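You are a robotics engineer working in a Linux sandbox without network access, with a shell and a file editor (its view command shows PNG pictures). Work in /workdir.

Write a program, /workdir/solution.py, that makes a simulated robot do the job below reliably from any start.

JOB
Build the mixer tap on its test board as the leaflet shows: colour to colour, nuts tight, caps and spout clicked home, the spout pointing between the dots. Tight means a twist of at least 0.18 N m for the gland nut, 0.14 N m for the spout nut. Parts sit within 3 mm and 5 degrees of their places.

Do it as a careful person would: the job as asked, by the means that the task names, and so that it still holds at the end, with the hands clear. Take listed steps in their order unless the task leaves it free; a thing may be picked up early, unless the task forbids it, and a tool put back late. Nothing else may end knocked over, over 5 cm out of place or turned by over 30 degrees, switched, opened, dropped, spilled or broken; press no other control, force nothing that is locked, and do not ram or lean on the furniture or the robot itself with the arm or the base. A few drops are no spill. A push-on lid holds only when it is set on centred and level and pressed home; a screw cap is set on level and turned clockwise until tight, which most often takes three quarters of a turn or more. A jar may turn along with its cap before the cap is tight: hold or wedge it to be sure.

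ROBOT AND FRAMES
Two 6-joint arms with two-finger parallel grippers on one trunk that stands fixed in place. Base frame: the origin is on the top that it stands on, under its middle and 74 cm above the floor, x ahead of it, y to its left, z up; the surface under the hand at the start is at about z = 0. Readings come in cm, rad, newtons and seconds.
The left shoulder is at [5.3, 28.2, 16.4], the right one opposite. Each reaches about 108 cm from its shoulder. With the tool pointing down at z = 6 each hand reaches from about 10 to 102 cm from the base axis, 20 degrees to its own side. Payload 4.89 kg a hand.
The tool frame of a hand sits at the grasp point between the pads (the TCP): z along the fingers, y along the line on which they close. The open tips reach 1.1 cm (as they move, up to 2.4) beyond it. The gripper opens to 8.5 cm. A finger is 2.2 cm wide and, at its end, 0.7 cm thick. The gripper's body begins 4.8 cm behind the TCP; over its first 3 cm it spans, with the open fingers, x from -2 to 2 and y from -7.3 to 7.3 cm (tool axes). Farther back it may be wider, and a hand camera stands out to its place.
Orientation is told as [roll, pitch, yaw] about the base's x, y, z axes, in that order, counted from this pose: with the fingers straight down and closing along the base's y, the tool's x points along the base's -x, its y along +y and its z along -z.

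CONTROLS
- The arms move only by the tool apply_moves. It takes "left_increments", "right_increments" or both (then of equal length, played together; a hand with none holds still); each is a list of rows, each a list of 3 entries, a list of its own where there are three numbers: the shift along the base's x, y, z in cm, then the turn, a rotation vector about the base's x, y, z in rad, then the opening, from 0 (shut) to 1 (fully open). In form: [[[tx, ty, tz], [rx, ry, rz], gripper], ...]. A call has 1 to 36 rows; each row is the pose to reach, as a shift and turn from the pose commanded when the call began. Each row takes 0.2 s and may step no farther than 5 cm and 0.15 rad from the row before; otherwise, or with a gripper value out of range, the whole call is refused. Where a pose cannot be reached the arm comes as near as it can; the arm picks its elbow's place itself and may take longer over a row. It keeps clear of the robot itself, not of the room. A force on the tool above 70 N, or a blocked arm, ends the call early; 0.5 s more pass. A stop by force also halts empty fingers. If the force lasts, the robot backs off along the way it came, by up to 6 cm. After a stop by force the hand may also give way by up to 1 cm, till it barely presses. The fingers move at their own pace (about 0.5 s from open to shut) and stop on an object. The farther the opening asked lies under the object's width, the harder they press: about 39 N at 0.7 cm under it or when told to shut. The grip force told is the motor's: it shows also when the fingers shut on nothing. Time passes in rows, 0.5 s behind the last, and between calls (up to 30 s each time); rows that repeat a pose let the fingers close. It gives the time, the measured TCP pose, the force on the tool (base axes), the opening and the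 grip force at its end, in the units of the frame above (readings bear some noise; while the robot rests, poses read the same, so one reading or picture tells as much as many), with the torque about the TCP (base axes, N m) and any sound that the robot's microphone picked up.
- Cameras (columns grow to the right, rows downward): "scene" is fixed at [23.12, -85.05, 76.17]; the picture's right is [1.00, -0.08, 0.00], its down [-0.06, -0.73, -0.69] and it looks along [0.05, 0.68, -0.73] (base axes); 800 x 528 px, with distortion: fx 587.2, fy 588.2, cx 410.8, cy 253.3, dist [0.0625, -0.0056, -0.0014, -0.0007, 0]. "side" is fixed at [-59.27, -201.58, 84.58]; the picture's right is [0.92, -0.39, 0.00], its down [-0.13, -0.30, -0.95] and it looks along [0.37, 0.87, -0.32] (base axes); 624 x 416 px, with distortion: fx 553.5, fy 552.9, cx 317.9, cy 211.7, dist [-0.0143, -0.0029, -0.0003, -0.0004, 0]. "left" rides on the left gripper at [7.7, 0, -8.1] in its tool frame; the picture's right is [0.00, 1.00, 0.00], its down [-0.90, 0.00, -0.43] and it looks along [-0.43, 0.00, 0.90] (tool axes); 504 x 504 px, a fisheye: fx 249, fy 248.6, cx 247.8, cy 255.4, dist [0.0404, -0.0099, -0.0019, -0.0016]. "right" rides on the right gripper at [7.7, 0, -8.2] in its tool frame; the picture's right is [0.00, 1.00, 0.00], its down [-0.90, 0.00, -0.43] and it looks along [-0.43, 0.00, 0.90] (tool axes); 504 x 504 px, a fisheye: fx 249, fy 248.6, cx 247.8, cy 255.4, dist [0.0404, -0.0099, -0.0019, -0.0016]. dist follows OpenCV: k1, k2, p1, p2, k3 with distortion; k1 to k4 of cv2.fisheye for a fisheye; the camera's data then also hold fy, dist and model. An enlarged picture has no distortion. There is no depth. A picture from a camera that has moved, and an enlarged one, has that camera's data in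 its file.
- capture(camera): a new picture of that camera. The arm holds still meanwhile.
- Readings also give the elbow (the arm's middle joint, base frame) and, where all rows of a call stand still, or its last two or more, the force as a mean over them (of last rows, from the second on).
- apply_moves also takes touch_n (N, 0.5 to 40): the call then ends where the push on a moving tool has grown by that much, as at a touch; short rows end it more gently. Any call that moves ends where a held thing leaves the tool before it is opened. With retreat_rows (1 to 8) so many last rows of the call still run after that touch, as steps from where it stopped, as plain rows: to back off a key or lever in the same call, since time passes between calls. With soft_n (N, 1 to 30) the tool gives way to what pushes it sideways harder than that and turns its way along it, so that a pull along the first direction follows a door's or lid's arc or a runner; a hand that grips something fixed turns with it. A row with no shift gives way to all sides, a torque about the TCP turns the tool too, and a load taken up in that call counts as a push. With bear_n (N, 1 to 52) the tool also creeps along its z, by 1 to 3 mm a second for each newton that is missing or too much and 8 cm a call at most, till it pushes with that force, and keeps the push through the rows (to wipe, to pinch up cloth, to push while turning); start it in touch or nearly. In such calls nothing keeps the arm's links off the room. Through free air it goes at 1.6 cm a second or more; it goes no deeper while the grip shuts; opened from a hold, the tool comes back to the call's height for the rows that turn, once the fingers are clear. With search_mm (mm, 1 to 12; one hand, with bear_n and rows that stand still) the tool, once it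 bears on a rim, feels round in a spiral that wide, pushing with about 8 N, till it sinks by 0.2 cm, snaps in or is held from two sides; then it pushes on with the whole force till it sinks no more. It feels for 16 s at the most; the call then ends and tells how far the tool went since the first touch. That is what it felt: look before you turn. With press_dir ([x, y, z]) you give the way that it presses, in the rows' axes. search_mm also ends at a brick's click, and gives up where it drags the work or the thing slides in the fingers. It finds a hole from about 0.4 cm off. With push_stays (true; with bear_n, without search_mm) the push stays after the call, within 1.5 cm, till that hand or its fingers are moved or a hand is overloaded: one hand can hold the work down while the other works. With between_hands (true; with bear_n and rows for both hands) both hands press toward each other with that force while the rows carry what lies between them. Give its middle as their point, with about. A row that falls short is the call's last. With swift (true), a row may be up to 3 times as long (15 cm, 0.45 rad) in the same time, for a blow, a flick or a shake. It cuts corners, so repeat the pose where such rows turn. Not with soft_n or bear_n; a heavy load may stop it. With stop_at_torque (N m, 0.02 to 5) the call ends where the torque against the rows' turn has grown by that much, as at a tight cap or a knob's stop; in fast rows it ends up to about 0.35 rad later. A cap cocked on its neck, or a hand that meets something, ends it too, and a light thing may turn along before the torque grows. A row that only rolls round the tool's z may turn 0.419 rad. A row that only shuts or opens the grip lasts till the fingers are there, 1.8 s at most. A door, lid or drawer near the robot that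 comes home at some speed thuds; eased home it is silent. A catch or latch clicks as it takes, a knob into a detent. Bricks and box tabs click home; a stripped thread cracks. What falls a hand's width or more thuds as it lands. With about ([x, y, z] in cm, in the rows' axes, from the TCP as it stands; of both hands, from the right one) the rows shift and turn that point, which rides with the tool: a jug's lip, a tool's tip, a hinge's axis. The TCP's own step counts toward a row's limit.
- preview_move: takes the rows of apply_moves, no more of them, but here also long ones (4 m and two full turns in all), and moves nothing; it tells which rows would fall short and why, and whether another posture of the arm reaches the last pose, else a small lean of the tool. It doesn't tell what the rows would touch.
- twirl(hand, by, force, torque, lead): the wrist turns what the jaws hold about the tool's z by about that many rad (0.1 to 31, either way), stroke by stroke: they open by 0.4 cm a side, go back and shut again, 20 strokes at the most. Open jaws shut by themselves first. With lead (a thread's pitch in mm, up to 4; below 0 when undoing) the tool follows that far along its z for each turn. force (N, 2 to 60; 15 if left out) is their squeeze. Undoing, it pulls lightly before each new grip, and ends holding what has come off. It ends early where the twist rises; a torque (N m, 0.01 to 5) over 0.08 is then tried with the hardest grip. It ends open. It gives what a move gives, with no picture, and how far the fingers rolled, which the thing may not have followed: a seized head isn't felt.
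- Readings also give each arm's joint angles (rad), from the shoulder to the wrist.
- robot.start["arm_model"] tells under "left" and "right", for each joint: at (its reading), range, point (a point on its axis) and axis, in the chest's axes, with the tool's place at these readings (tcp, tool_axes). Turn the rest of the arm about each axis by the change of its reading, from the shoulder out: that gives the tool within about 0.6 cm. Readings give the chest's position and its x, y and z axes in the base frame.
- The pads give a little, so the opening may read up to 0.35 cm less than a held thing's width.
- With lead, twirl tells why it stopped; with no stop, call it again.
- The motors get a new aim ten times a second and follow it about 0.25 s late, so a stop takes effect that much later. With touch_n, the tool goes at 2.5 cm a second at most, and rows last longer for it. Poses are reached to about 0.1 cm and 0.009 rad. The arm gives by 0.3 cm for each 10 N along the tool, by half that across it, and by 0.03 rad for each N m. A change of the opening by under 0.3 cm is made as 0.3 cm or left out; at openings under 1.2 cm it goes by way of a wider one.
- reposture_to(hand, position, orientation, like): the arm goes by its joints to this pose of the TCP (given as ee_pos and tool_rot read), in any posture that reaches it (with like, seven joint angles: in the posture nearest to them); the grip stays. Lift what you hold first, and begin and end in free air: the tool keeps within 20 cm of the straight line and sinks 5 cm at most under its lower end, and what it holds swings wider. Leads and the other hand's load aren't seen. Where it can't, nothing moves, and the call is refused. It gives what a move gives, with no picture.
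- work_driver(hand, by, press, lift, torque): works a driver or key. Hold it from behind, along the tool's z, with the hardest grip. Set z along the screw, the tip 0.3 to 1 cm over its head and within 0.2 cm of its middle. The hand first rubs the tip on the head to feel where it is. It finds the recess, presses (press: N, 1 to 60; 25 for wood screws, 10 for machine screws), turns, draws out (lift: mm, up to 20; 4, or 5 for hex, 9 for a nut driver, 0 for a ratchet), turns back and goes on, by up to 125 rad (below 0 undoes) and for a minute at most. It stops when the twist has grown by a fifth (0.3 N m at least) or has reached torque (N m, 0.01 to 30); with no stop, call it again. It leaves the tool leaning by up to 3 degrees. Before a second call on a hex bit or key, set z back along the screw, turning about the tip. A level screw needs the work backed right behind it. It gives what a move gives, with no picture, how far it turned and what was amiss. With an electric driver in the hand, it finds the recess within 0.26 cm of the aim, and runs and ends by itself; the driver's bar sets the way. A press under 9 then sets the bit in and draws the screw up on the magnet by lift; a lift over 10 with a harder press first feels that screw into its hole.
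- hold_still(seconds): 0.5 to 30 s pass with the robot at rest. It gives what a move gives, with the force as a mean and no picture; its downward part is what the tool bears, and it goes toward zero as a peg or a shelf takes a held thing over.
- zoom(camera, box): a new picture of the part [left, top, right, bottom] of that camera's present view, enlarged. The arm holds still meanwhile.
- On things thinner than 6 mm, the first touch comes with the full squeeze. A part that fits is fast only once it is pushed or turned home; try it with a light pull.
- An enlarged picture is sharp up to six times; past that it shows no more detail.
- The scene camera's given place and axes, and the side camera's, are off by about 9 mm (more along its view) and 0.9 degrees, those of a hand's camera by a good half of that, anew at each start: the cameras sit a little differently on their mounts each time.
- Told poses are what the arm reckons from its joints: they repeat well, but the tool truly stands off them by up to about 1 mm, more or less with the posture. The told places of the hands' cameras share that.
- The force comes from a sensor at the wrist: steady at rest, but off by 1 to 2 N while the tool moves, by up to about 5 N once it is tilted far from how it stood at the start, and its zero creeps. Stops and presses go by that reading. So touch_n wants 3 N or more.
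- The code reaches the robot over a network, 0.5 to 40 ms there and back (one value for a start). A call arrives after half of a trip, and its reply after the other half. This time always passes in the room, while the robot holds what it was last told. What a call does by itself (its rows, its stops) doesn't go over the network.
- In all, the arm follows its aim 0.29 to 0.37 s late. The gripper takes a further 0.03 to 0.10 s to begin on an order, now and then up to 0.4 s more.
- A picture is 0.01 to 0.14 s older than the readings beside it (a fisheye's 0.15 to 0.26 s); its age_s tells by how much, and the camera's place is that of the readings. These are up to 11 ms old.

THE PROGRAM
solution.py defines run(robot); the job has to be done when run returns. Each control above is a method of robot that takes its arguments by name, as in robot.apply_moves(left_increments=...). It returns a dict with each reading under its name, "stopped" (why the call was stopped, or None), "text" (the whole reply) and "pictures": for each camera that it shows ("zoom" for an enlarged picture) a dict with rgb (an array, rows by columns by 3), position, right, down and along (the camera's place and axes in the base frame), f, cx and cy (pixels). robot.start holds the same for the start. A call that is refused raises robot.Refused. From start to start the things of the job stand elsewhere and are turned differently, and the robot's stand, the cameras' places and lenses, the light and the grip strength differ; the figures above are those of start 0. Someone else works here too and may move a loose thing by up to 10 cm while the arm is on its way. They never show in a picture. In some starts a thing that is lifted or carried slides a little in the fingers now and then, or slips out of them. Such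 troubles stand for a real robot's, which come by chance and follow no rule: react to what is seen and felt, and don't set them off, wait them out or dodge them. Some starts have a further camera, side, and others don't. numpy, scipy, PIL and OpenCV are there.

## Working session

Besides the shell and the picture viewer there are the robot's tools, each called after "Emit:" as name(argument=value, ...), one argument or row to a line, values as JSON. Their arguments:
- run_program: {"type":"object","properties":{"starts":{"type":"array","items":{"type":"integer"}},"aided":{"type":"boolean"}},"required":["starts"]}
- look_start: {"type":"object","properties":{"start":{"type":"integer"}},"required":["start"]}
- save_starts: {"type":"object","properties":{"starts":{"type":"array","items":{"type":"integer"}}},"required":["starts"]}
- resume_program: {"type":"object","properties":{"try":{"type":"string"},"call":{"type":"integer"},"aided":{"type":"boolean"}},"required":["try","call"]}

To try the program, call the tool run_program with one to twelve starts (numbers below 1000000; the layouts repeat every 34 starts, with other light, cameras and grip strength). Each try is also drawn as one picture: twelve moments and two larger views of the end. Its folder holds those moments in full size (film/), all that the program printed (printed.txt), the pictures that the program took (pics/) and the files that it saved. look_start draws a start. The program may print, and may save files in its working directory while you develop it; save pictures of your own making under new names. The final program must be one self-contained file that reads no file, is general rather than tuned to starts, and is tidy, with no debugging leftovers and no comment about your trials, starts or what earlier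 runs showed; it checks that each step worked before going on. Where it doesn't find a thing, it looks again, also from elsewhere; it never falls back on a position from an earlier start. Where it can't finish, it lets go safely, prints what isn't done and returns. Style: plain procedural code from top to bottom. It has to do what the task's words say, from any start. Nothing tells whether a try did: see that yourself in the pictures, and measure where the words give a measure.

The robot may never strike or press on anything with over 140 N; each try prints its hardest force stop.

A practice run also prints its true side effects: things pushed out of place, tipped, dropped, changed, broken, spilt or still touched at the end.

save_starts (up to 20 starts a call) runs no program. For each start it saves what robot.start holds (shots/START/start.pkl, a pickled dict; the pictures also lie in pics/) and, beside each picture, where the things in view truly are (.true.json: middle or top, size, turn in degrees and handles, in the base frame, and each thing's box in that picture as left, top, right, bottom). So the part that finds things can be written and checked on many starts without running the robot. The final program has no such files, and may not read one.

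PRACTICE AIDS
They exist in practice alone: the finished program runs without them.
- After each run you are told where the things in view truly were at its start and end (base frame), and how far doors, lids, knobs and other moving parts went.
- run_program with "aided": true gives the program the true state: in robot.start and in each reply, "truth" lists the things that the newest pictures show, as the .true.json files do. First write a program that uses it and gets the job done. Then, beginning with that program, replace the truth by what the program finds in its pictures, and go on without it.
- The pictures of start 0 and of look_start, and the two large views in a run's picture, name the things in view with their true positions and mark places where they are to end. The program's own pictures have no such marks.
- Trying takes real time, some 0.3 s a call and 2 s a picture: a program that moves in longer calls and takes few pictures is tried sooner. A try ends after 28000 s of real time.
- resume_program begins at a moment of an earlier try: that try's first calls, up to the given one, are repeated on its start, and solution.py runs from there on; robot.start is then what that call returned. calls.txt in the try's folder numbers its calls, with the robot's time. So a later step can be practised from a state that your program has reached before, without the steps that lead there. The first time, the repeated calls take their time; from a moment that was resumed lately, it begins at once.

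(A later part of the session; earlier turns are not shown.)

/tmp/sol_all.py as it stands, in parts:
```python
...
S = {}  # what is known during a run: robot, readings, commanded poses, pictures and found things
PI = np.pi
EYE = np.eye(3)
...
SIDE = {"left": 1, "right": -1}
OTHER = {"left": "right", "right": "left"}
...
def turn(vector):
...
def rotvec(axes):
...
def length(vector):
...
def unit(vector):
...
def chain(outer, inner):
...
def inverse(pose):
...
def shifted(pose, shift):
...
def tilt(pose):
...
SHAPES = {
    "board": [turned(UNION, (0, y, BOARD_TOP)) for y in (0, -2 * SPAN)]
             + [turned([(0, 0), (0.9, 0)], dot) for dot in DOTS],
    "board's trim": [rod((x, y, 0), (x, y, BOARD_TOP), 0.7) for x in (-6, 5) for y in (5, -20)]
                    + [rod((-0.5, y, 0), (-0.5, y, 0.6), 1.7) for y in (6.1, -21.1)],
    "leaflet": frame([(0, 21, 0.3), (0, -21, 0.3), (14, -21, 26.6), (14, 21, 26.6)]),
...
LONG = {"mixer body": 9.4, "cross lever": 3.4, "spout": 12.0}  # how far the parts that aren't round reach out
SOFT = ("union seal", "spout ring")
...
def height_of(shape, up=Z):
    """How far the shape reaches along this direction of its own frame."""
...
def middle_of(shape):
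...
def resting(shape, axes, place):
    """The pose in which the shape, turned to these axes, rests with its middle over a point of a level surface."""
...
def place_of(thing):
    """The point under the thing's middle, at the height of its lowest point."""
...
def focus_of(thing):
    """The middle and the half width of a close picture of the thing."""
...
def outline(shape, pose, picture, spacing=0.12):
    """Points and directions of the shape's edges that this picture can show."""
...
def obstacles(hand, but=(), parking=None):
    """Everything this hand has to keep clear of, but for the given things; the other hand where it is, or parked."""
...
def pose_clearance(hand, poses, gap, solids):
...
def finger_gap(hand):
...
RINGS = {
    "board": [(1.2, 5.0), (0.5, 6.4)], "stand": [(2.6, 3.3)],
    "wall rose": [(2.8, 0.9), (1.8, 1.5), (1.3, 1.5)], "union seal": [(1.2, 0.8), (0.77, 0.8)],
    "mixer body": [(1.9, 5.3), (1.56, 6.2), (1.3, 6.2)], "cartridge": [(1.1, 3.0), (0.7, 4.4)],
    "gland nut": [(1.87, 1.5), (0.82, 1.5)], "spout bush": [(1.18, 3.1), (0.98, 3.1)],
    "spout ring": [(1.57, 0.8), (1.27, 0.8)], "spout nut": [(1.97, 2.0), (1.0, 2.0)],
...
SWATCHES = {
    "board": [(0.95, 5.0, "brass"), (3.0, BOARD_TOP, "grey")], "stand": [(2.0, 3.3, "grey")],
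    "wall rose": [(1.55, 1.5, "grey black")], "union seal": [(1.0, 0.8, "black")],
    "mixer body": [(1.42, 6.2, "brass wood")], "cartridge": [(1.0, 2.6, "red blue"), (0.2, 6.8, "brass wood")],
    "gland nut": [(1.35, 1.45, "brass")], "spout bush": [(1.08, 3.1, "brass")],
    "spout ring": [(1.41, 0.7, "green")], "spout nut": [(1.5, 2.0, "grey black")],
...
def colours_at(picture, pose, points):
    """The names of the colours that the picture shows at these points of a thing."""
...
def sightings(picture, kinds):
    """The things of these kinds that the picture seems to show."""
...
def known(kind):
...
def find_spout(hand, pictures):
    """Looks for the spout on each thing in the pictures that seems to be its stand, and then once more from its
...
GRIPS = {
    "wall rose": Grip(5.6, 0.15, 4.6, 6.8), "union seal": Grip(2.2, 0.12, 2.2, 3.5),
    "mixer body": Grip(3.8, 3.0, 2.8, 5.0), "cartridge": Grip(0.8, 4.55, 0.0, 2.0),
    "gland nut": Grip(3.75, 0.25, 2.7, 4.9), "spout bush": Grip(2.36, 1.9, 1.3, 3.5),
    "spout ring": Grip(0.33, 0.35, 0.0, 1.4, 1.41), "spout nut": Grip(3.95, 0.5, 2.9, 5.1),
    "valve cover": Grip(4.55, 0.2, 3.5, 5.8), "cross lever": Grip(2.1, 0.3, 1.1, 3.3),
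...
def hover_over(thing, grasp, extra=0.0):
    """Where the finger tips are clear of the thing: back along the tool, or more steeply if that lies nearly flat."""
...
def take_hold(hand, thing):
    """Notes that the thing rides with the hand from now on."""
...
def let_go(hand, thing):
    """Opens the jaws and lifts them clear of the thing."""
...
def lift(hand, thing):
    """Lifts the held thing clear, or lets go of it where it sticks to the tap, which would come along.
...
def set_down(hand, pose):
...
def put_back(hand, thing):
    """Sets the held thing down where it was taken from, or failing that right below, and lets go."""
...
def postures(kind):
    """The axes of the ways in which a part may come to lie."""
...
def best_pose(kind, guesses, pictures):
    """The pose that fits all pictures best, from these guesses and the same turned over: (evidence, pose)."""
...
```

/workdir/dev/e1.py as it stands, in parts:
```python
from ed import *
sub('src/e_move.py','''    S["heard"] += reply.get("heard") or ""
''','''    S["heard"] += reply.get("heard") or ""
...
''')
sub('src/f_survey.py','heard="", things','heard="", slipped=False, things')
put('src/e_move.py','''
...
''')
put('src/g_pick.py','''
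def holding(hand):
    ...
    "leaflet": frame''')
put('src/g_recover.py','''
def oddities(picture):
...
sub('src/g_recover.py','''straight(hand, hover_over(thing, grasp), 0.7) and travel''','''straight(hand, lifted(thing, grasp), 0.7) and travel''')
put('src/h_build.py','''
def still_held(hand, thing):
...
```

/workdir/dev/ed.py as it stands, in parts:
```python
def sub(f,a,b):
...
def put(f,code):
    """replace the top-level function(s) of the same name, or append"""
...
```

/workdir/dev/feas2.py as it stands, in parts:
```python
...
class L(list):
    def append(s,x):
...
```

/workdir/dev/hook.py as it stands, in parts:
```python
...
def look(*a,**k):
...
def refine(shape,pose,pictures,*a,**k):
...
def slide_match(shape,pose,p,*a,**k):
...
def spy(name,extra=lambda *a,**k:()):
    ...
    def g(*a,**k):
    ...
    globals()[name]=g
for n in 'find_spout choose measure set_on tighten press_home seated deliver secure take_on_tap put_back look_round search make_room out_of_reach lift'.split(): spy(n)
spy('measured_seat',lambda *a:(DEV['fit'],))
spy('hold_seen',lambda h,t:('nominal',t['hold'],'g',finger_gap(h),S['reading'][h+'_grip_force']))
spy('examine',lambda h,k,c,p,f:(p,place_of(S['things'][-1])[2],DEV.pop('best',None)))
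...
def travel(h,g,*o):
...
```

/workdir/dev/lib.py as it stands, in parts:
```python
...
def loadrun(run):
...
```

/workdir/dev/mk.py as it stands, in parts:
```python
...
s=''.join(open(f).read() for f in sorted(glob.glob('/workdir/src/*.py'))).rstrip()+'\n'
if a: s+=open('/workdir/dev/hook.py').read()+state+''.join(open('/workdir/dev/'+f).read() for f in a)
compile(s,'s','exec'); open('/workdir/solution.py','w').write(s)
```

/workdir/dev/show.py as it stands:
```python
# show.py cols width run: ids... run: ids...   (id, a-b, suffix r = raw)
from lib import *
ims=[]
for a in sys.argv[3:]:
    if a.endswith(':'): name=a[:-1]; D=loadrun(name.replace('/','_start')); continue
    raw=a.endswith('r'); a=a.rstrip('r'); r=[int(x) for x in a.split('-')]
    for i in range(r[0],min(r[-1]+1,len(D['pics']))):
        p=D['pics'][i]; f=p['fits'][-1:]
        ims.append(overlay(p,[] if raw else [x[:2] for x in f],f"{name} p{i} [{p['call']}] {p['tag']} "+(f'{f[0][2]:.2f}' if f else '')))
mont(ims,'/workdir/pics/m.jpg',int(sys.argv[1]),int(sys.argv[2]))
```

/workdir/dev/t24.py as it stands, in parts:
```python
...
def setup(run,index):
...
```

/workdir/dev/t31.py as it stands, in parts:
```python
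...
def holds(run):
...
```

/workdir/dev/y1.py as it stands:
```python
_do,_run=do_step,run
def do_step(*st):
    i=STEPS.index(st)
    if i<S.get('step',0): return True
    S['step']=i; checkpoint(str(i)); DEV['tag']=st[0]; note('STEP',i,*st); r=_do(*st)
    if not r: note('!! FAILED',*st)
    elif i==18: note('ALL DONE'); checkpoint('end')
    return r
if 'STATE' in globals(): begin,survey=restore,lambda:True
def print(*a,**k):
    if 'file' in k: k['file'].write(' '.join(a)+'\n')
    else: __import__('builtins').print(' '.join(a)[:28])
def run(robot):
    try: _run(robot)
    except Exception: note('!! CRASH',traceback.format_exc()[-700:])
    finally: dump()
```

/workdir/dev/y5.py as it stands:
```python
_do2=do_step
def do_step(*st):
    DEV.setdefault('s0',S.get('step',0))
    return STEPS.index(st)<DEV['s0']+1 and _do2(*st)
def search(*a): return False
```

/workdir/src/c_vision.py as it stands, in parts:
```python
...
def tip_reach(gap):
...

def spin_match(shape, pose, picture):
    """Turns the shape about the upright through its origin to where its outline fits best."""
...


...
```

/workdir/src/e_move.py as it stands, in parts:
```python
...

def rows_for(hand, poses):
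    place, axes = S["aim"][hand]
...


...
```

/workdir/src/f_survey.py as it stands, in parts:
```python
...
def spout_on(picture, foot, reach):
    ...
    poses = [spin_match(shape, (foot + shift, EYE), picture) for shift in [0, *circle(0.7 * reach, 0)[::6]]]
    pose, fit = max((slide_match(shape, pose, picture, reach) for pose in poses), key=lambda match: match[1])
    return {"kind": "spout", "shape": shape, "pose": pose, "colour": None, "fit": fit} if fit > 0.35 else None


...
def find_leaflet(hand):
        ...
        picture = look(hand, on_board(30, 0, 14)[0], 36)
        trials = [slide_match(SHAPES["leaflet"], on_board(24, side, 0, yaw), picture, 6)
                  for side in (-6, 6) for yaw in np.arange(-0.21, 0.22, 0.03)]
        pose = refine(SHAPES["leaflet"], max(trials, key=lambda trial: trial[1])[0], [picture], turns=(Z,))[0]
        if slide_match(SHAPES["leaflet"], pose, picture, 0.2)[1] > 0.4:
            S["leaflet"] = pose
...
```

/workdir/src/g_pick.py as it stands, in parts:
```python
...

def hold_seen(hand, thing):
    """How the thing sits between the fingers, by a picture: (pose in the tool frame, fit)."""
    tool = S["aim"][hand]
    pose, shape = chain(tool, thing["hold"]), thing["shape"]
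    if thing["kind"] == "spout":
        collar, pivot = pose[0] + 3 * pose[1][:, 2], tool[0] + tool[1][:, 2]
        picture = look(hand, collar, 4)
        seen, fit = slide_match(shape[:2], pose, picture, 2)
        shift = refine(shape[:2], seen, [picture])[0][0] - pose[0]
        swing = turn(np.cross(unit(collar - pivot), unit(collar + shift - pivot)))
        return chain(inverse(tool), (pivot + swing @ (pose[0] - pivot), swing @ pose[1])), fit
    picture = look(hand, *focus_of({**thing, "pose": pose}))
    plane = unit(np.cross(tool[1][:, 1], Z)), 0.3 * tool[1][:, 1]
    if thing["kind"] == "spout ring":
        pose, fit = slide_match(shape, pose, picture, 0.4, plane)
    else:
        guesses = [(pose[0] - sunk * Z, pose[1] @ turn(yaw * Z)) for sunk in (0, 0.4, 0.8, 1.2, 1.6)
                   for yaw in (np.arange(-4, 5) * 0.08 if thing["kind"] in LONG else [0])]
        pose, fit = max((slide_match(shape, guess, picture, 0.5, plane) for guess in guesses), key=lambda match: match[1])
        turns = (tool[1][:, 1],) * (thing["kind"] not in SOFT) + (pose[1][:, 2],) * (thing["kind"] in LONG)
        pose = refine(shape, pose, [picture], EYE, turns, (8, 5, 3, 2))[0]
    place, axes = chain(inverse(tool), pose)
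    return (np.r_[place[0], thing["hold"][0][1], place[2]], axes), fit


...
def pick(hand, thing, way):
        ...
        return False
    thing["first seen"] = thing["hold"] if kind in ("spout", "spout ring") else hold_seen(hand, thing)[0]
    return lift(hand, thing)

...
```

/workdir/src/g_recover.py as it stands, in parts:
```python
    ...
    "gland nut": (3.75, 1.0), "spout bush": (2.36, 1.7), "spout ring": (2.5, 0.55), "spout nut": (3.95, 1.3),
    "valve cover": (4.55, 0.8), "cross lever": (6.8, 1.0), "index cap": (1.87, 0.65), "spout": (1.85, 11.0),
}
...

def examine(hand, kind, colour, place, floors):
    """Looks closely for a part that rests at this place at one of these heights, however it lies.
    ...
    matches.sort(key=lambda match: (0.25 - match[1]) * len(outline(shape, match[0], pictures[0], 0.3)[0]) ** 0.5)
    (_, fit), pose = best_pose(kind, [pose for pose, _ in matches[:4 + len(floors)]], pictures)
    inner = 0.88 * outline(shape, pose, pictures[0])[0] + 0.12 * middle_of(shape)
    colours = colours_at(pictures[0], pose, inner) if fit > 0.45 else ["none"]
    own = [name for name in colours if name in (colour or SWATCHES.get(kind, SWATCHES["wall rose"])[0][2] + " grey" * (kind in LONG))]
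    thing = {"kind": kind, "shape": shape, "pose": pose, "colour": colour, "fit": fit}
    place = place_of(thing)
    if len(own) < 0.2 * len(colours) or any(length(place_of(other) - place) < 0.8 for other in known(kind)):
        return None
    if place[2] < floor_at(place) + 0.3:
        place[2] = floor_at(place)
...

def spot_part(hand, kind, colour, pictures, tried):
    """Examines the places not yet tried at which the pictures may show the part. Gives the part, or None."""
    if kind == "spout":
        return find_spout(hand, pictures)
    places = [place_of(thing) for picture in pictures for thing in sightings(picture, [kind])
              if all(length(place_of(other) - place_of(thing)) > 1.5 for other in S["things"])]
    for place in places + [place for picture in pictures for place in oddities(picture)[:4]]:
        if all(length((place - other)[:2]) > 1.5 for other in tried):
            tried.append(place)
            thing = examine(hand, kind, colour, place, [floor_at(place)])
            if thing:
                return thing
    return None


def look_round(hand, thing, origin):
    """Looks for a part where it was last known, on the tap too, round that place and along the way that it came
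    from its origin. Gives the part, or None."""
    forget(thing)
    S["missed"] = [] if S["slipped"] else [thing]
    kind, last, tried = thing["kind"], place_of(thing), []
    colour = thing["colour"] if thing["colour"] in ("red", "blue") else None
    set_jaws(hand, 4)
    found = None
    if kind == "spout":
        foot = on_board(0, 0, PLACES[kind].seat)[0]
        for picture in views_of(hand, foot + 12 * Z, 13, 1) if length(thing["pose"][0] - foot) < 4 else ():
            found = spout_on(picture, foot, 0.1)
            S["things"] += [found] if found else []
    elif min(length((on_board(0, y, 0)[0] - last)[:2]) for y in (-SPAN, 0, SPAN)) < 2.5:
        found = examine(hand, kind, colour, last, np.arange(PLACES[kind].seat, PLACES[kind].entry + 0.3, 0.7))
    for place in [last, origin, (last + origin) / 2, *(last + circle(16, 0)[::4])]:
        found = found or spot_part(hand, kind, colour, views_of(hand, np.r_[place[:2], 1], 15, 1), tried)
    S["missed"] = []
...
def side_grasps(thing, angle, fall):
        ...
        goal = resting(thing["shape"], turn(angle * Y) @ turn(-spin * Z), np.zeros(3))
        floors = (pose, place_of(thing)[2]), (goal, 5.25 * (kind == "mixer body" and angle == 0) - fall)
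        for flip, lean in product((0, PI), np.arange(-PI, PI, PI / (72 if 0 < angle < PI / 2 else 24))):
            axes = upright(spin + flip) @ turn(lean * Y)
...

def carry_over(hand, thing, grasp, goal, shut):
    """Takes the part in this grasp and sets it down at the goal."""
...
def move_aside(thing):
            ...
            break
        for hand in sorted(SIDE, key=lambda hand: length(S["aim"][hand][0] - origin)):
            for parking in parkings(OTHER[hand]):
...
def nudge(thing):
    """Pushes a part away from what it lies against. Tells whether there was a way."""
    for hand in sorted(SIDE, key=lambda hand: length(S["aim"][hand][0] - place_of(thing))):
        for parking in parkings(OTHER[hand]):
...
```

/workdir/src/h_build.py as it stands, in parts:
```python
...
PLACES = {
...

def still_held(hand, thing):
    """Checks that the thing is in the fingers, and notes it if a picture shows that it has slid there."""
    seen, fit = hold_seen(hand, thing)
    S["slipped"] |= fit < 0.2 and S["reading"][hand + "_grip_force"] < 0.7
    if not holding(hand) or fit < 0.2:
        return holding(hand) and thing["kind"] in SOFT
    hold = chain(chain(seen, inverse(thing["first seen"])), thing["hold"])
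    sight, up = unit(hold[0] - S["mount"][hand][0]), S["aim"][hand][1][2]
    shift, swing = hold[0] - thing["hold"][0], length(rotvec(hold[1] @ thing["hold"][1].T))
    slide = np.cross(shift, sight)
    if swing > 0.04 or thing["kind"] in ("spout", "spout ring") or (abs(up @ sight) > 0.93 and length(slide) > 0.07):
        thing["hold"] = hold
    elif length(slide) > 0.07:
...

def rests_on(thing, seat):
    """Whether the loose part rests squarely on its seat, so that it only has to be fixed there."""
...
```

```bash
cd /workdir/dev; cp -r ../src /tmp/src_bak; cat > e_tmp.py <<'EOF'
from ed import *
put('src/g_pick.py','''
def hold_seen(hand, thing):
    """How the thing sits between the fingers, by a picture: (pose in the tool frame, fit). That it has sunk or
    swung there is believed only where that fits clearly better."""
    tool, kind, shape = S["aim"][hand], thing["kind"], thing["shape"]
    pose, jaws = chain(tool, thing["hold"]), tool[1][:, 1]
    picture = look(hand, *focus_of({**thing, "pose": pose}))
    level = unit(np.cross(jaws, Z))
    if kind == "spout ring":
        pose, fit = slide_match(shape, pose, picture, 0.4, (level, 0.3 * jaws))
    else:
        fit = slide_match(shape, pose, picture, 0.15, (level, jaws))[1]
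        sunk = slide_match(shape, shifted(pose, -0.8 * Z), picture, 0.8, (Z, 0.2 * jaws))[0]
        guesses = [(pose[0] - depth * Z, pose[1] @ turn(yaw * Z)) for depth in (0, 0.4, 0.8, 1.2, 1.6)
                   for yaw in (np.arange(-4, 5) * 0.08 if kind in LONG else [0])]
        swung = best_match(shape, guesses, picture, 0.5, (level, 0.3 * jaws))[0]
        turns = (jaws,) * (kind not in SOFT) + (pose[1][:, 2],) * (kind in LONG)
        for moved in (sunk, refine(shape, swung, [picture], EYE, turns, (8, 5, 3, 2))[0]):
            better = slide_match(shape, moved, picture, 0.05, (level, jaws))[1]
            if better > max(fit + 0.15, 0.3):
                pose, fit = moved, better
    place, axes = chain(inverse(tool), pose)
    return (np.r_[place[0], thing["hold"][0][1], place[2]], axes), fit
''')
sub('src/g_pick.py','def hold_seen(','''def swing_seen(hand, spout):
    """How the spout hangs in the fingers, by a picture of its collar: (pose in the tool frame, fit)."""
    tool, foot = S["aim"][hand], spout["shape"][:2]
    pose = chain(tool, spout["hold"])
    collar, pivot = pose[0] + 3 * pose[1][:, 2], tool[0] + tool[1][:, 2]
    picture = look(hand, collar, 4)
    seen, fit = slide_match(foot, pose, picture, 2)
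    shift = refine(foot, seen, [picture])[0][0] - pose[0]
    swing = turn(np.cross(unit(collar - pivot), unit(collar + shift - pivot)))
    return chain(inverse(tool), (pivot + swing @ (pose[0] - pivot), swing @ pose[1])), fit


def hold_seen(''')
sub('src/g_pick.py','''    thing["first seen"] = thing["hold"] if kind in ("spout", "spout ring") else hold_seen(hand, thing)[0]\n''','')
sub('src/c_vision.py','def spin_match(','''def best_match(shape, guesses, picture, reach, plane=(X, Y)):
    return max((slide_match(shape, guess, picture, reach, plane) for guess in guesses), key=lambda match: match[1])


def spin_match(''')
sub('src/f_survey.py','max((slide_match(shape, pose, picture, reach) for pose in poses), key=lambda match: match[1])','best_match(shape, poses, picture, reach)')
sub('src/f_survey.py','''        trials = [slide_match(SHAPES["leaflet"], on_board(24, side, 0, yaw), picture, 6)
                  for side in (-6, 6) for yaw in np.arange(-0.21, 0.22, 0.03)]
        pose = refine(SHAPES["leaflet"], max(trials, key=lambda trial: trial[1])[0], [picture], turns=(Z,))[0]
''','''        guesses = [on_board(24, side, 0, yaw) for side in (-6, 6) for yaw in np.arange(-0.21, 0.22, 0.03)]
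        pose = best_match(SHAPES["leaflet"], guesses, picture, 6)[0]
        pose = refine(SHAPES["leaflet"], pose, [picture], turns=(Z,))[0]
''')
put('src/h_build.py','''
def still_held(hand, thing):
    """Checks that the thing is in the fingers, and notes how a picture shows it to sit there."""
    hold, fit = swing_seen(hand, thing) if thing["kind"] == "spout" else hold_seen(hand, thing)
    S["slipped"] |= fit < 0.2 and S["reading"][hand + "_grip_force"] < 0.7
    if not holding(hand) or fit < 0.2:
        return holding(hand) and thing["kind"] in SOFT
    thing["hold"] = hold
    top = chain(hold, (height_of(thing["shape"]) * Z, EYE))[0][2]
    S["slipped"] |= thing["kind"] == "union seal" and top > tip_reach(finger_gap(hand)) + 0.1
    return not S["slipped"]
''')
sub('dev/hook.py',"spy('hold_seen',","for n in 'hold_seen','swing_seen': spy(n,")
EOF
python e_tmp.py; cat > t32.py <<'EOF'
from t31 import *
import lib
from multiprocessing import Pool
def one(run):
    try: D=loadrun(run); H=holds(run)
    except Exception as e: return []
    out=[]
    for (k,i,h),(k2,j,h2) in zip(H,H[1:]):
        if k!=k2 or j!=i+1 or k in('spout','spout ring') or j>=len(D['pics']): continue
        p=D['pics'][j]; lib.look=lambda *a:p; S['aim']={p['hand']:p['tool']}
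        s,f=hold_seen(p['hand'],dict(kind=k,shape=SHAPES[k],hold=h))
        if length(s[0]-h[0])>.01 or f<.36: out.append('%s %s %d f %.2f %s %s'%(run,k,j,f,(s[0]-h[0]).round(2),np.degrees(rotvec(s[1]@h[1].T)).round(1)))
    return out
if __name__=='__main__':
    R=[d.split('/')[-2] for d in sorted(glob.glob('/workdir/runs/05[2-7]_*/pics'))]
    print('\n'.join(sum(Pool(2).map(one,R,1),[])))
EOF
OMP_NUM_THREADS=1 python t32.py 2>&1 | tail -30; grep -h 'still_held' ../runs/05[2-6]*/log.txt | wc -l;  for d in ../runs/05[456]_*; do awk '/ STEP /{s=$4} (s==18||s==10)&&/hold_seen/{printf "%s %s %s %s n%s | ", s,$4,$8,$10,$12}' $d/log.txt; echo; done | head -30
```

```text
052_start19 spout nut 215 f 0.77 [-0.    0.    0.69] [0. 0. 0.]
052_start21 valve cover 150 f 0.71 [-0.05  0.    0.15] [-0.  -0.5 -0. ]
052_start26 union seal 69 f 0.59 [0.   0.   0.36] [ 0. -0. -0.]
052_start29 union seal 73 f 0.11 [ 0.  0. -0.] [-0. -0. -0.]
052_start30 union seal 136 f 0.07 [-0.  0.  0.] [-0. -0.  0.]
054_start41 union seal 73 f 0.52 [0.   0.   0.43] [ 0.  0. -0.]
054_start58 union seal 80 f 0.58 [-0.19  0.    0.47] [ 0. -0.  0.]
055_start34 union seal 73 f 0.35 [0. 0. 0.] [ 0.  0. -0.]
055_start36 union seal 73 f 0.09 [0. 0. 0.] [-0. -0. -0.]
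055_start36 valve cover 163 f 0.73 [-0.08  0.    0.15] [-0.  -0.3 -0. ]
055_start38 union seal 73 f 0.50 [-0.    0.    0.31] [ 0.  0. -0.]
055_start38 union seal 80 f 0.11 [-0.  0.  0.] [-0.  0.  0.]
055_start38 union seal 93 f 0.57 [-0.    0.    0.43] [ 0. -0.  0.]
055_start38 valve cover 179 f 0.65 [-0.    0.   -0.15] [ 0. -0. -0.]
055_start40 union seal 184 f 0.14 [0. 0. 0.] [-0.  0. -0.]
055_start42 union seal 80 f 0.35 [ 0.  0. -0.] [0. 0. 0.]
055_start43 union seal 73 f 0.09 [-0.  0. -0.] [-0. -0. -0.]
055_start43 union seal 85 f 0.57 [-0.21  0.    0.51] [ 0. -0.  0.]
055_start43 union seal 92 f 0.57 [0.  0.  0.4] [ 0. -0. -0.]
055_start44 mixer body 88 f 0.68 [-1.1   0.    1.73] [-0.5 -4.1 16.2]
056_start40 union seal 137 f 0.15 [-0.  0. -0.] [ 0. -0. -0.]
056_start47 spout bush 176 f 0.54 [ 0.02  0.   -0.15] [0.  2.5 0. ]
056_start49 union seal 99 f 0.49 [-0.    0.    0.44] [ 0. -0.  0.]
056_start50 union seal 98 f 0.51 [-0.   0.   0.3] [ 0.  0. -0.]
581
10 (([-1.39 -28.0 0.00) n([-1.19 | 18 (([0.05 1.7 0.69) n([0.00 | 
10 (([-1.13 -23.5 0.88) n([-1.19 | 18 (([5.06 2.1 0.54) n([5.21 | 
10 (([1.47 28.6 0.38) n([1.19 | 

10 (([-1.29 -19.8 0.72) n([-1.19 | 18 (([-0.12 1.0 0.70) n([0.00 | 
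10 (([-1.29 -15.4 0.92) n([-1.19 | 18 (([-0.05 1.3 0.73) n([0.00 | 
10 (([-1.22 -28.0 0.87) n([-1.19 | 18 (([-0.10 1.1 0.70) n([0.00 | 
10 (([-1.14 -28.6 0.89) n([-1.19 | 18 (([-0.08 1.1 0.72) n([0.00 | 
10 (([-1.22 -15.4 0.76) n([-1.19 | 18 (([0.01 1.5 0.74) n([0.00 | 
10 (([-1.24 -26.3 0.87) n([-1.19 | 18 (([-0.04 1.3 0.66) n([0.00 | 
10 (([-1.13 -28.0 0.86) n([-1.19 | 18 (([0.01 1.5 0.68) n([0.00 | 
10 (([1.23 15.4 0.71) n([1.19 | 18 (([-0.01 1.5 0.70) n([0.00 | 
10 (([1.43 -15.4 0.40) n([1.19 | 18 (([-0.17 0.8 0.72) n([0.00 | 

10 (([-1.20 -23.5 0.76) n([-1.19 | 18 (([4.90 2.6 0.51) n([5.21 | 


10 (([-1.29 -21.2 0.90) n([-1.19 | 18 (([0.05 1.7 0.69) n([0.00 | 
10 (([-1.15 25.3 0.88) n([-1.19 | 18 (([-0.08 1.2 0.77) n([0.00 | 
10 (([1.39 15.4 0.60) n([1.19 | 18 (([-0.06 1.3 0.73) n([0.00 | 
10 (([1.03 -19.8 0.55) n([1.19 | 18 (([-0.20 0.7 0.66) n([0.00 | 
10 (([-1.24 -28.0 0.91) n([-1.19 | 18 (([-0.10 1.1 0.70) n([0.00 | 
```

```bash
cd /workdir/dev; python show.py 6 270 055/38: 72r 73r 92r 93r 055/34: 84r 85r
```

```text
(no output)
```

View /workdir/pics/m.jpg

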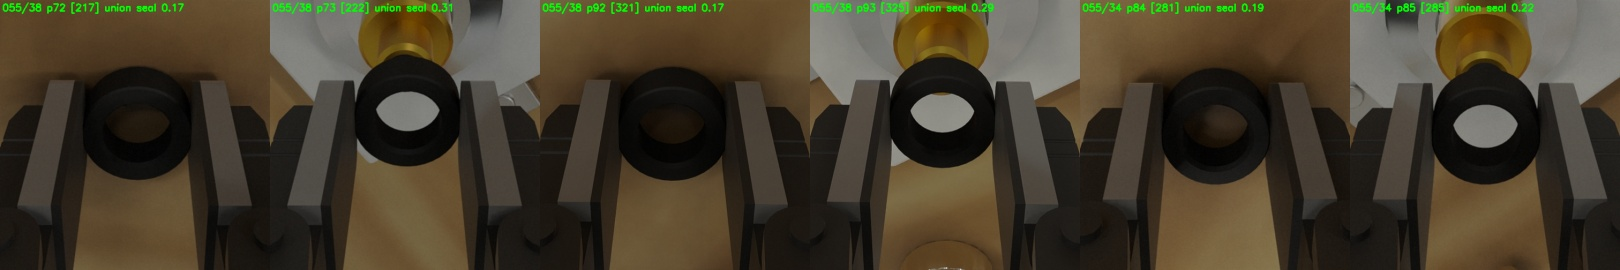

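```bash
cd /workdir/dev; python show.py 4 400 058/50: 18 19 20 22 24 25 30 31
```

```text
(no output)
```

View /workdir/pics/m.jpg

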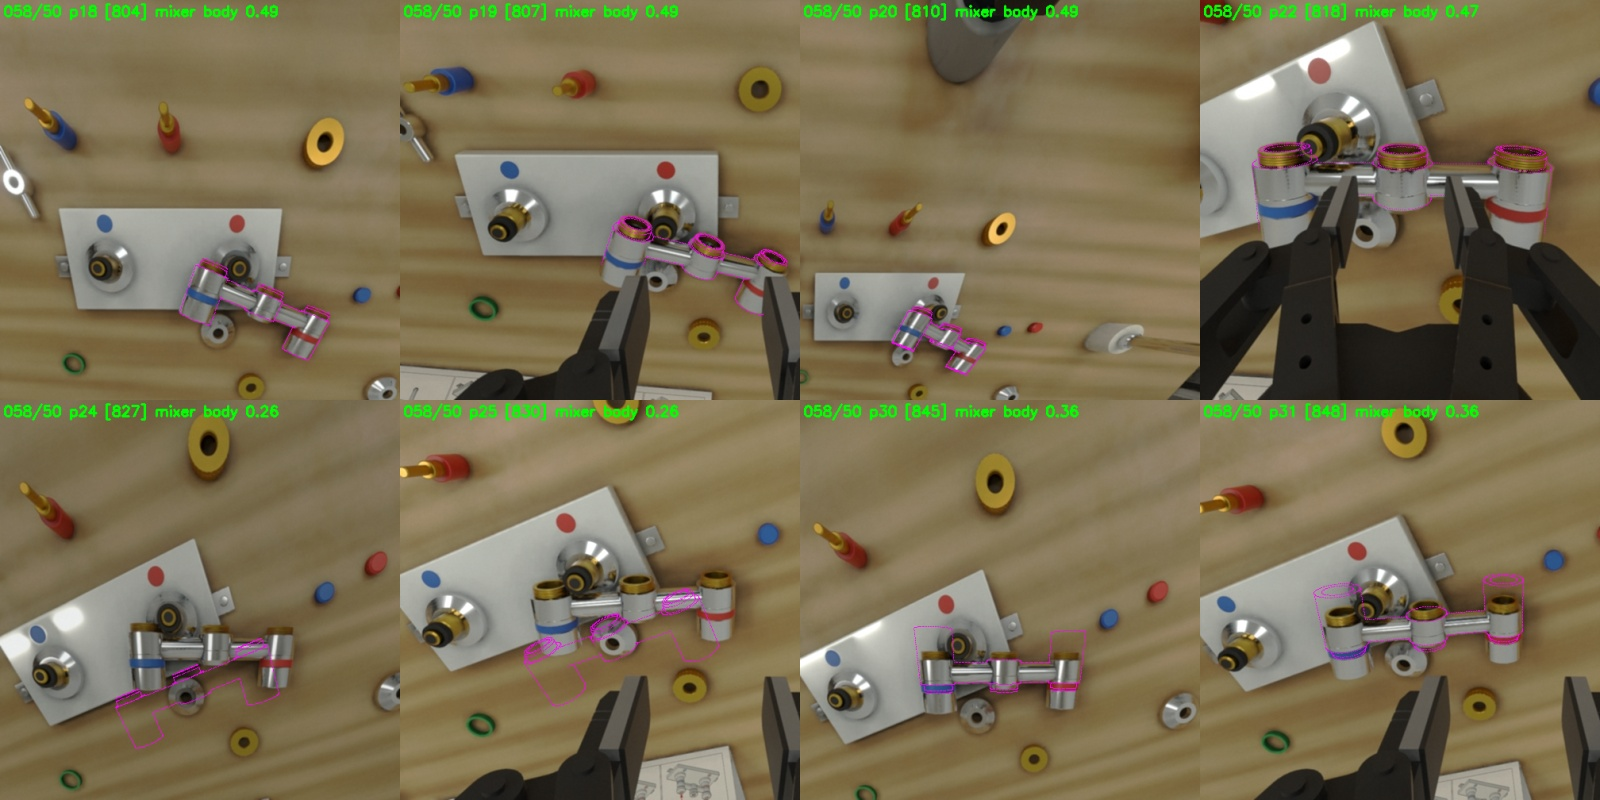

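```bash
cd /workdir/dev; cat > t34.py <<'EOF'
from lib import *
import re
from multiprocessing import Pool
cases=[]
for f in sorted(glob.glob('/workdir/runs/05[2-8]_*/log.txt')):
    run=f.split('/')[-2]
    if not glob.glob(f[:-7]+'pics'): continue
    for l in open(f):
        if ' STEP ' in l: st=int(l.split()[3])
        if ' examine ' in l and st==4:
            v=[float(x) for x in re.findall(r'-?\d+\.\d+',l.split('[')[2])]
            if v[2] in(1.,2.8) and len(v)>5: cases.append((run,int(l.split()[1][1:-1]),np.array(v[:3]),v[-1]))
def one(c):
    run,i,place,old=c; D=loadrun(run); pics=D['pics'][i-2:i+1]; kind='mixer body'; shape=SHAPES[kind]; t0=time.process_time()
    M=[slide_match(shape, resting(shape, axes, np.r_[place[:2], place[2]-1]), pics[0], 8.3) for axes in postures(kind)]
    M.sort(key=lambda match: (0.25 - match[1]) * len(outline(shape, match[0], pics[0], 0.3)[0]) ** 0.5); t1=time.process_time()
    R=[best_pose(kind,[m[0]],pics) for m in M[:20]]; F=np.array([r[0][1] for r in R]); k=F.argmax()
    return '%s %d old %.2f best %.2f rank %d off %.1f %s t %.0f %.0f'%(run,i,old,F[k],np.argmax(F>F[k]-.04),length((chain(R[k][1],(3*Z,EYE))[0]-place)[:2]),np.degrees(tilt(R[k][1])).round(),t1-t0,time.process_time()-t1)
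if __name__=='__main__': print('\n'.join(Pool(2).map(one,cases[:40],1)))
EOF
time OMP_NUM_THREADS=1 timeout 570 python t34.py
```

```text
real	9m30.009s
user	0m0.313s
sys	0m0.052s
```

```bash
cd /workdir/dev; pkill -f t34.py; time OMP_NUM_THREADS=1 timeout 300 python -c "
from t34 import *
print(len(cases),{r:sum(c[0]==r for c in cases) for r in {c[0] for c in cases}})
print(one([c for c in cases if c[0]=='058_start50'][6]))"
```

```text
38 {'055_start64': 1, '058_start50': 18, '055_start44': 17, '056_start50': 1, '056_start47': 1}
058_start50 26 old 0.26 best 0.49 rank 12 off 1.6 93.0 t 34 27
real	0m59.729s
user	0m57.699s
sys	0m3.596s
```

```bash
cd /workdir/dev; cat > e_tmp.py <<'EOF'
from ed import *
f='src/g_recover.py'
sub(f,'''    (_, fit), pose = best_pose(kind, [pose for pose, _ in matches[:4 + len(floors)]], pictures)
    inner = 0.88 * outline(shape, pose, pictures[0])[0] + 0.12 * middle_of(shape)
    colours = colours_at(pictures[0], pose, inner) if fit > 0.45 else ["none"]
    own = [name for name in colours if name in (colour or SWATCHES.get(kind, SWATCHES["wall rose"])[0][2] + " grey" * (kind in LONG))]
    thing = {"kind": kind, "shape": shape, "pose": pose, "colour": colour, "fit": fit}
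    place = place_of(thing)
    if len(own) < 0.2 * len(colours) or any(length(place_of(other) - place) < 0.8 for other in known(kind)):
        return None
''','''    guesses = [pose for pose, _ in matches[:len(floors) + int(max(4, 2.5 * size))]]
    (proof, fit), pose = best_pose(kind, guesses, pictures)
    thing = {"kind": kind, "shape": shape, "pose": pose, "colour": colour, "fit": fit}
    place = place_of(thing)
    if ((fit < 0.45 and proof < 7) or not has_its_colour(thing, pictures[0])
            or any(length(place_of(other) - place) < 0.8 for other in known(kind))):
        return None
''')
sub(f,'def examine(','''def has_its_colour(thing, picture):
    kind, shape, pose = thing["kind"], thing["shape"], thing["pose"]
    own = thing["colour"] or SWATCHES.get(kind, SWATCHES["wall rose"])[0][2] + " grey" * (kind in LONG)
    colours = colours_at(picture, pose, 0.88 * outline(shape, pose, picture)[0] + 0.12 * middle_of(shape))
    return np.mean([name in own for name in colours]) >= 0.2


def examine(''')
sub(f,'''        floors = (pose, place_of(thing)[2]), (goal, 5.25 * (kind == "mixer body" and angle == 0) - fall)
''','''        floors = [(pose, place_of(thing)[2]), (goal, -fall)]
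        if kind == "mixer body":
            floors.append(((np.zeros(3), EYE), 5.25))  # the fingers stay over its cross tube
''')
EOF
python e_tmp.py; python mk.py L056_start50 last y1.py y5.py
```

```text
resume L056_start50 730
```

Emit:
resume_program(
  try="056_start50",
  call=730,
)

```text
start 50: the program ran to its end; ended at 2007 s after 195 calls; force stops 0; side effects: none; picture: runs/059_start50/film.png
truly, at the start (base frame, cm): mixer body middle [35.3, 50.8, 3.1], turned 173.0 degrees; wall rose middle [18.4, -41.7, 0.8], turned -67.0 degrees; union seal middle [22.6, -31.2, 0.4], turned -71.0 degrees; red cartridge middle [19.2, -4.8, 3.5], turned 63.0 degrees; valve cover middle [48.6, 26.1, 1.0], turned -120.0 degrees; cross lever middle [35.4, -45.0, 0.9], turned -161.0 degrees; wall rose middle [38.9, -28.1, 0.8], turned 150.0 degrees; union seal middle [43.8, -41.1, 0.4], turned -150.0 degrees; blue cartridge middle [19.0, -15.9, 3.5], turned 170.0 degrees; valve cover middle [46.9, -3.9, 1.0], turned -171.0 degrees; cross lever middle [23.2, -21.7, 0.9], turned -161.0 degrees; spout bush middle [50.0, -39.4, 1.6], turned -120.0 degrees; spout ring middle [44.6, -20.2, 0.4], turned 136.0 degrees; gland nut middle [19.7, 11.2, 0.7], turned -153.0 degrees; red index cap middle [34.2, 25.1, 0.6], turned -98.0 degrees; gland nut middle [46.4, 9.1, 0.7], turned -129.0 degrees
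truly, at the end (base frame, cm): mixer body middle [31.5, -5.0, 6.7], turned -90.0 degrees; wall rose middle [31.5, 2.4, 2.6], turned 67.0 degrees; red cartridge middle [19.2, -4.8, 3.5], turned 63.0 degrees; valve cover middle [48.6, 26.1, 1.0], turned -120.0 degrees; cross lever middle [35.4, -45.0, 0.9], turned -161.0 degrees; wall rose middle [31.5, -12.5, 2.6], turned -175.0 degrees; blue cartridge middle [19.0, -15.9, 3.5], turned 170.0 degrees; valve cover middle [39.2, -1.9, 1.0], turned -163.0 degrees; cross lever middle [23.2, -21.7, 0.9], turned -161.0 degrees; spout bush middle [50.0, -39.4, 1.6], turned -120.0 degrees; spout ring middle [44.6, -20.2, 0.4], turned 136.0 degrees; gland nut middle [19.7, 11.2, 0.7], turned -153.0 degrees; gland nut middle [48.0, 6.0, 0.7], turned -51.0 degrees; blue index cap middle [48.0, 16.0, 0.6], turned -116.0 degrees; spout nut middle [32.0, -32.0, 1.0], turned 33.0 degrees; swan neck spout middle [41.6, 39.5, 10.3], turned 90.0 degrees
Not fitted: cartridge, cartr
```

```bash
cd /workdir/dev; grep -v -e CHECK -e preview ../runs/059*/log.txt | cut -c1-150 | head -40
```

```text
[730 p-1] STEP 4 mixer body 0 None
[730 p-1] out_of_reach ()
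[730 p-1] choose None
[752 p3] examine mbody(39.5,6.3 y-81 tilt93 0.52) [36.34 -0.53 2.80] 1.80 (18.50 0.52)
[755 p4] look_round mbody(39.5,6.3 y-81 tilt93 0.52)
[755 p4] make_room True
[755 p4] choose None
[774 p8] examine mbody(40.0,11.7 y-67 tilt93 0.50) [35.78 12.10 1.00] 0.00 (16.07 0.50)
[777 p9] look_round mbody(40.0,11.7 y-67 tilt93 0.50)
[777 p9] make_room True
[777 p9] choose None
[786 p10] !! l apply [30.23 8.20 7.95] F [-0.40 0.90 -1.20] g 2.48 {'stopped': 'the held thing left the tool'}
[786 p10] lift True
[788 p10] put_back None
[788 p10] carry_over None left mixer body ([32.97 8.83 4.01] d<27.2 -33.2 -8.1>) ([23.18 23.32 7.51] d<-30.0 60.0 -0.0>)
[801 p14] examine mbody(38.6,13.7 y-47 tilt90 0.48) [40.99 7.43 1.00] 0.00 (15.16 0.48)
[804 p15] look_round mbody(38.6,13.7 y-47 tilt90 0.48)
[804 p15] make_room True
[804 p15] choose None
[812 p16] lift True
[817 p16] carry_over None left index cap ([34.17 21.34 2.66] d<56.3 0.0 0.0>) ([48.00 16.00 2.66] d<-3.7 0.0 0.0>)
[830 p20] examine b.icap(48.0,16.1 0.81) [47.93 16.03 0.00] 0.00 (15.37 0.81)
[830 p20] look_round b.icap(48.0,16.1 0.81)
[830 p20] make_room True
[830 p20] choose None
[849 p24] examine mbody(36.8,16.6 y-45 tilt90 0.55) [29.76 20.12 1.00] 0.00 (20.97 0.55)
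[852 p25] look_round mbody(36.8,16.6 y-45 tilt90 0.55)
[852 p25] make_room True
[852 p25] choose None
[861 p26] lift True
[865 p26]   l apply [22.98 23.43 8.34] F [1.60 -1.00 -3.30] g 3.12 {'stopped': 'touch'}
[869 p26]  push 7.98 10 -> 0.05 8.17:0 8.01:3 8.00:15 8.03:-0
[871 p26] carry_over None left mixer body ([31.44 11.14 3.03] d<45.4 -37.5 0.0>) ([22.98 23.43 7.68] d<-30.0 52.5 -0.0>)
[878 p28]   no travel left ([17.83 35.82 27.00] d<-30.0 0.0 0.0>)
[884 p30] examine mbody(19.4,25.3 y-117 0.72) [19.37 25.30 -0.00] 0.00 (46.64 0.72)
[884 p30] look_round mbody(19.4,25.3 y-117 0.72)
[884 p30] make_room True
[890 p30] choose (mbody(19.4,25.3 y-117 0.72) right (3.14 0 0 0) ([0.00 0.00 0.00] <0.0 0.0 0.0>))
[898 p32] measured_seat ([31.51 -4.98 3.60] <-89.9 0.0 0.0>) 0.48
[904 p34] measure (([19.43 25.27 0.03] <-116.9 0.0 0.0>) 0.69)
```

```bash
cd /workdir/dev; cat > e_tmp.py <<'EOF'
from ed import *
f='src/g_recover.py'
put(f,'''
def spot_part(hand, kind, colour, pictures, tried):
    """Examines the places not yet tried at which the pictures may show the part. Gives the part, or None."""
    if kind == "spout" and (known(kind) or find_spout(hand, pictures)):
        return known(kind)[0]
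    places = [place_of(thing) for picture in pictures if kind in RINGS for thing in sightings(picture, [kind])
              if all(length(place_of(other) - place_of(thing)) > 1.5 for other in S["things"])]
    for place in places + [place for picture in pictures for place in oddities(picture)[:4]]:
        if all(length((place - other)[:2]) > 1.5 for other in tried):
            tried.append(place)
            thing = examine(hand, kind, colour, place, [floor_at(place)])
            if thing:
                return thing
    return None


def carry_over(hand, thing, grasp, goal, shut):
    """Takes the part in this grasp and sets it down at the goal."""
    if not take_as_it_lies(hand, thing, grasp, shut):
        return
    if holding(hand) and travel(hand, shifted(goal, 2 * Z), goal):
        set_down(hand, goal)
        let_go(hand, thing)
    else:
        put_back(hand, thing)


def make_room(things):
    """Brings one of these parts to where it can be taken, or else moves a neighbour that is in the way."""
    movable = [thing for thing in things if thing["kind"] != "spout" or tilt(thing["pose"]) > 0.1]
    bring = raise_spout if things[0]["kind"] == "spout" else move_aside
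    return any(map(bring, movable)) or any(map(nudge, movable)) or any(map(move_aside, neighbours(things[0])))
''')
sub(f,'def carry_over(','''def take_as_it_lies(hand, thing, grasp, shut):
    """Takes the part in this grasp, after a last look at it, and lifts it. Tells whether it came to that."""
    if not travel(hand, hover_over(thing, grasp)):
        return False
    pose, fit = slide_match(thing["shape"], thing["pose"], look(hand, *focus_of(thing)), 0.3)
    grasp, thing["pose"] = shifted(grasp, pose[0] - thing["pose"][0]), pose
    if fit < 0.25 or not straight(hand, grasp, 0.4, touch_n=5):
        straight(hand, hover_over(thing, grasp))
        return False
    set_jaws(hand, shut)
    take_hold(hand, thing)
    return lift(hand, thing)


def carry_over(''')
sub('src/h_build.py','def rests_on(','''def raise_spout(spout):
    """Takes the fallen spout from the side and stands it in the tap. Tells whether there was a way."""
    origin, grip, riser = place_of(spout), GRIPS["spout"], spout["pose"][1][:, 2]
    grasps = [grasp for _, grasp, _ in side_grasps(spout, 0, 0) if -0.9 < grasp[1][:, 0] @ riser < -0.65]
    for yaw, hand, grasp in product((PI, 2.3, -2.3, 1.5, -1.5), nearest_hands(origin), grasps):
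        seat = on_board(0, 0, PLACES["spout"].seat, yaw)
        for parking in parkings(OTHER[hand]):
            if (pose_clearance(hand, [grasp], grip.open, obstacles(hand, [spout], parking))[0] > 0.1
                    and spin_to_carry(hand, spout, grasp, seat, parking) and park(OTHER[hand], [parking])
                    and way_to(hand, hover_over(spout, grasp), grasp)):
                set_jaws(hand, grip.open)
                seat = measured_seat(hand, "spout", seat, S["aim"][hand][1])
                if seat and take_as_it_lies(hand, spout, grasp, grip.shut) and deliver(hand, spout, seat):
                    let_go(hand, spout)
                look_round(hand, spout, origin)
                return True
    return False


def rests_on(''')
sub(f,'''sorted(SIDE, key=lambda hand: length(S["aim"][hand][0] - origin))''','nearest_hands(origin)')
sub(f,'''sorted(SIDE, key=lambda hand: length(S["aim"][hand][0] - place_of(thing)))''','nearest_hands(place_of(thing))')
sub('src/e_move.py','def rows_for(','''def nearest_hands(place):
    return sorted(SIDE, key=lambda hand: length(S["aim"][hand][0] - place))


def rows_for(''')
sub(f,'"spout": (1.85, 11.0)','"spout": (1.85, 9.4)')
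sub('dev/hook.py',"out_of_reach lift'","out_of_reach lift nudge raise_spout take_as_it_lies'")
EOF
python e_tmp.py; cat > z2.py <<'EOF'
DROPS={'spout':1}
EOF
cat > t35.py <<'EOF'
from t24 import *
import lib
rng=np.random.default_rng(1)
lib.park=lambda *a:True; lib.way_to=lambda *a:True
class Done(Exception): pass
def sj(h,g): raise Done(h)
lib.set_jaws=sj
for run in ('055_start34','055_start35','055_start36','055_start53','055_start42','055_start43'):
  for k in range(2):
    T,seat=setup(run,18); t=T[0]; p=t['pose'][0]; p=p+(seat[0]-p)*rng.uniform(.25,.5); p[2]=0
    t['pose']=resting(t['shape'],turn(rng.uniform(0,6.3)*Z)@turn(rng.choice([-1,1])*PI/2*X),p); t0=time.time()
    try: r=raise_spout(t)
    except Done as e: r=e, sys.exc_info()[2].tb_next.tb_frame.f_locals['yaw']
    print(run,p.round(),r,round(time.time()-t0,1),[round(m,2) for m,g,_ in side_grasps(t,0,0) if -0.9 < g[1][:, 0] @ t['pose'][1][:,2] < -0.65])
EOF
timeout 500 python t35.py
```

```text
055_start34 [34. 27.  0.] (Done('left'), 3.141592653589793) 0.2 [np.float64(0.85), np.float64(0.8), np.float64(0.8)]
055_start34 [34. 23.  0.] (Done('left'), 3.141592653589793) 0.4 [np.float64(0.85), np.float64(0.8), np.float64(0.8)]
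055_start35 [29. 49.  0.] (Done('left'), 2.3) 1.0 [np.float64(0.85), np.float64(0.8), np.float64(0.8)]
055_start35 [29. 47.  0.] False 4.0 [np.float64(0.85), np.float64(0.8), np.float64(0.8)]
055_start36 [29. 25.  0.] False 4.5 [np.float64(0.85), np.float64(0.8), np.float64(0.8)]
055_start36 [29. 25.  0.] (Done('left'), 3.141592653589793) 0.2 [np.float64(0.85), np.float64(0.8), np.float64(0.8)]
055_start53 [24. 29.  0.] False 3.8 [np.float64(0.85), np.float64(0.8), np.float64(0.8)]
055_start53 [24. 31.  0.] (Done('right'), 3.141592653589793) 3.9 [np.float64(0.85), np.float64(0.8), np.float64(0.8)]
055_start42 [34. 20.  0.] (Done('left'), 3.141592653589793) 0.1 [np.float64(0.85), np.float64(0.8), np.float64(0.8)]
055_start42 [34. 17.  0.] (Done('left'), 3.141592653589793) 0.1 [np.float64(0.85), np.float64(0.8), np.float64(0.8)]
055_start43 [34. 10.  0.] (Done('left'), 3.141592653589793) 0.5 [np.float64(0.85), np.float64(0.8), np.float64(0.8)]
055_start43 [34. 16.  0.] (Done('left'), 3.141592653589793) 0.1 [np.float64(0.85), np.float64(0.8), np.float64(0.8)]
```

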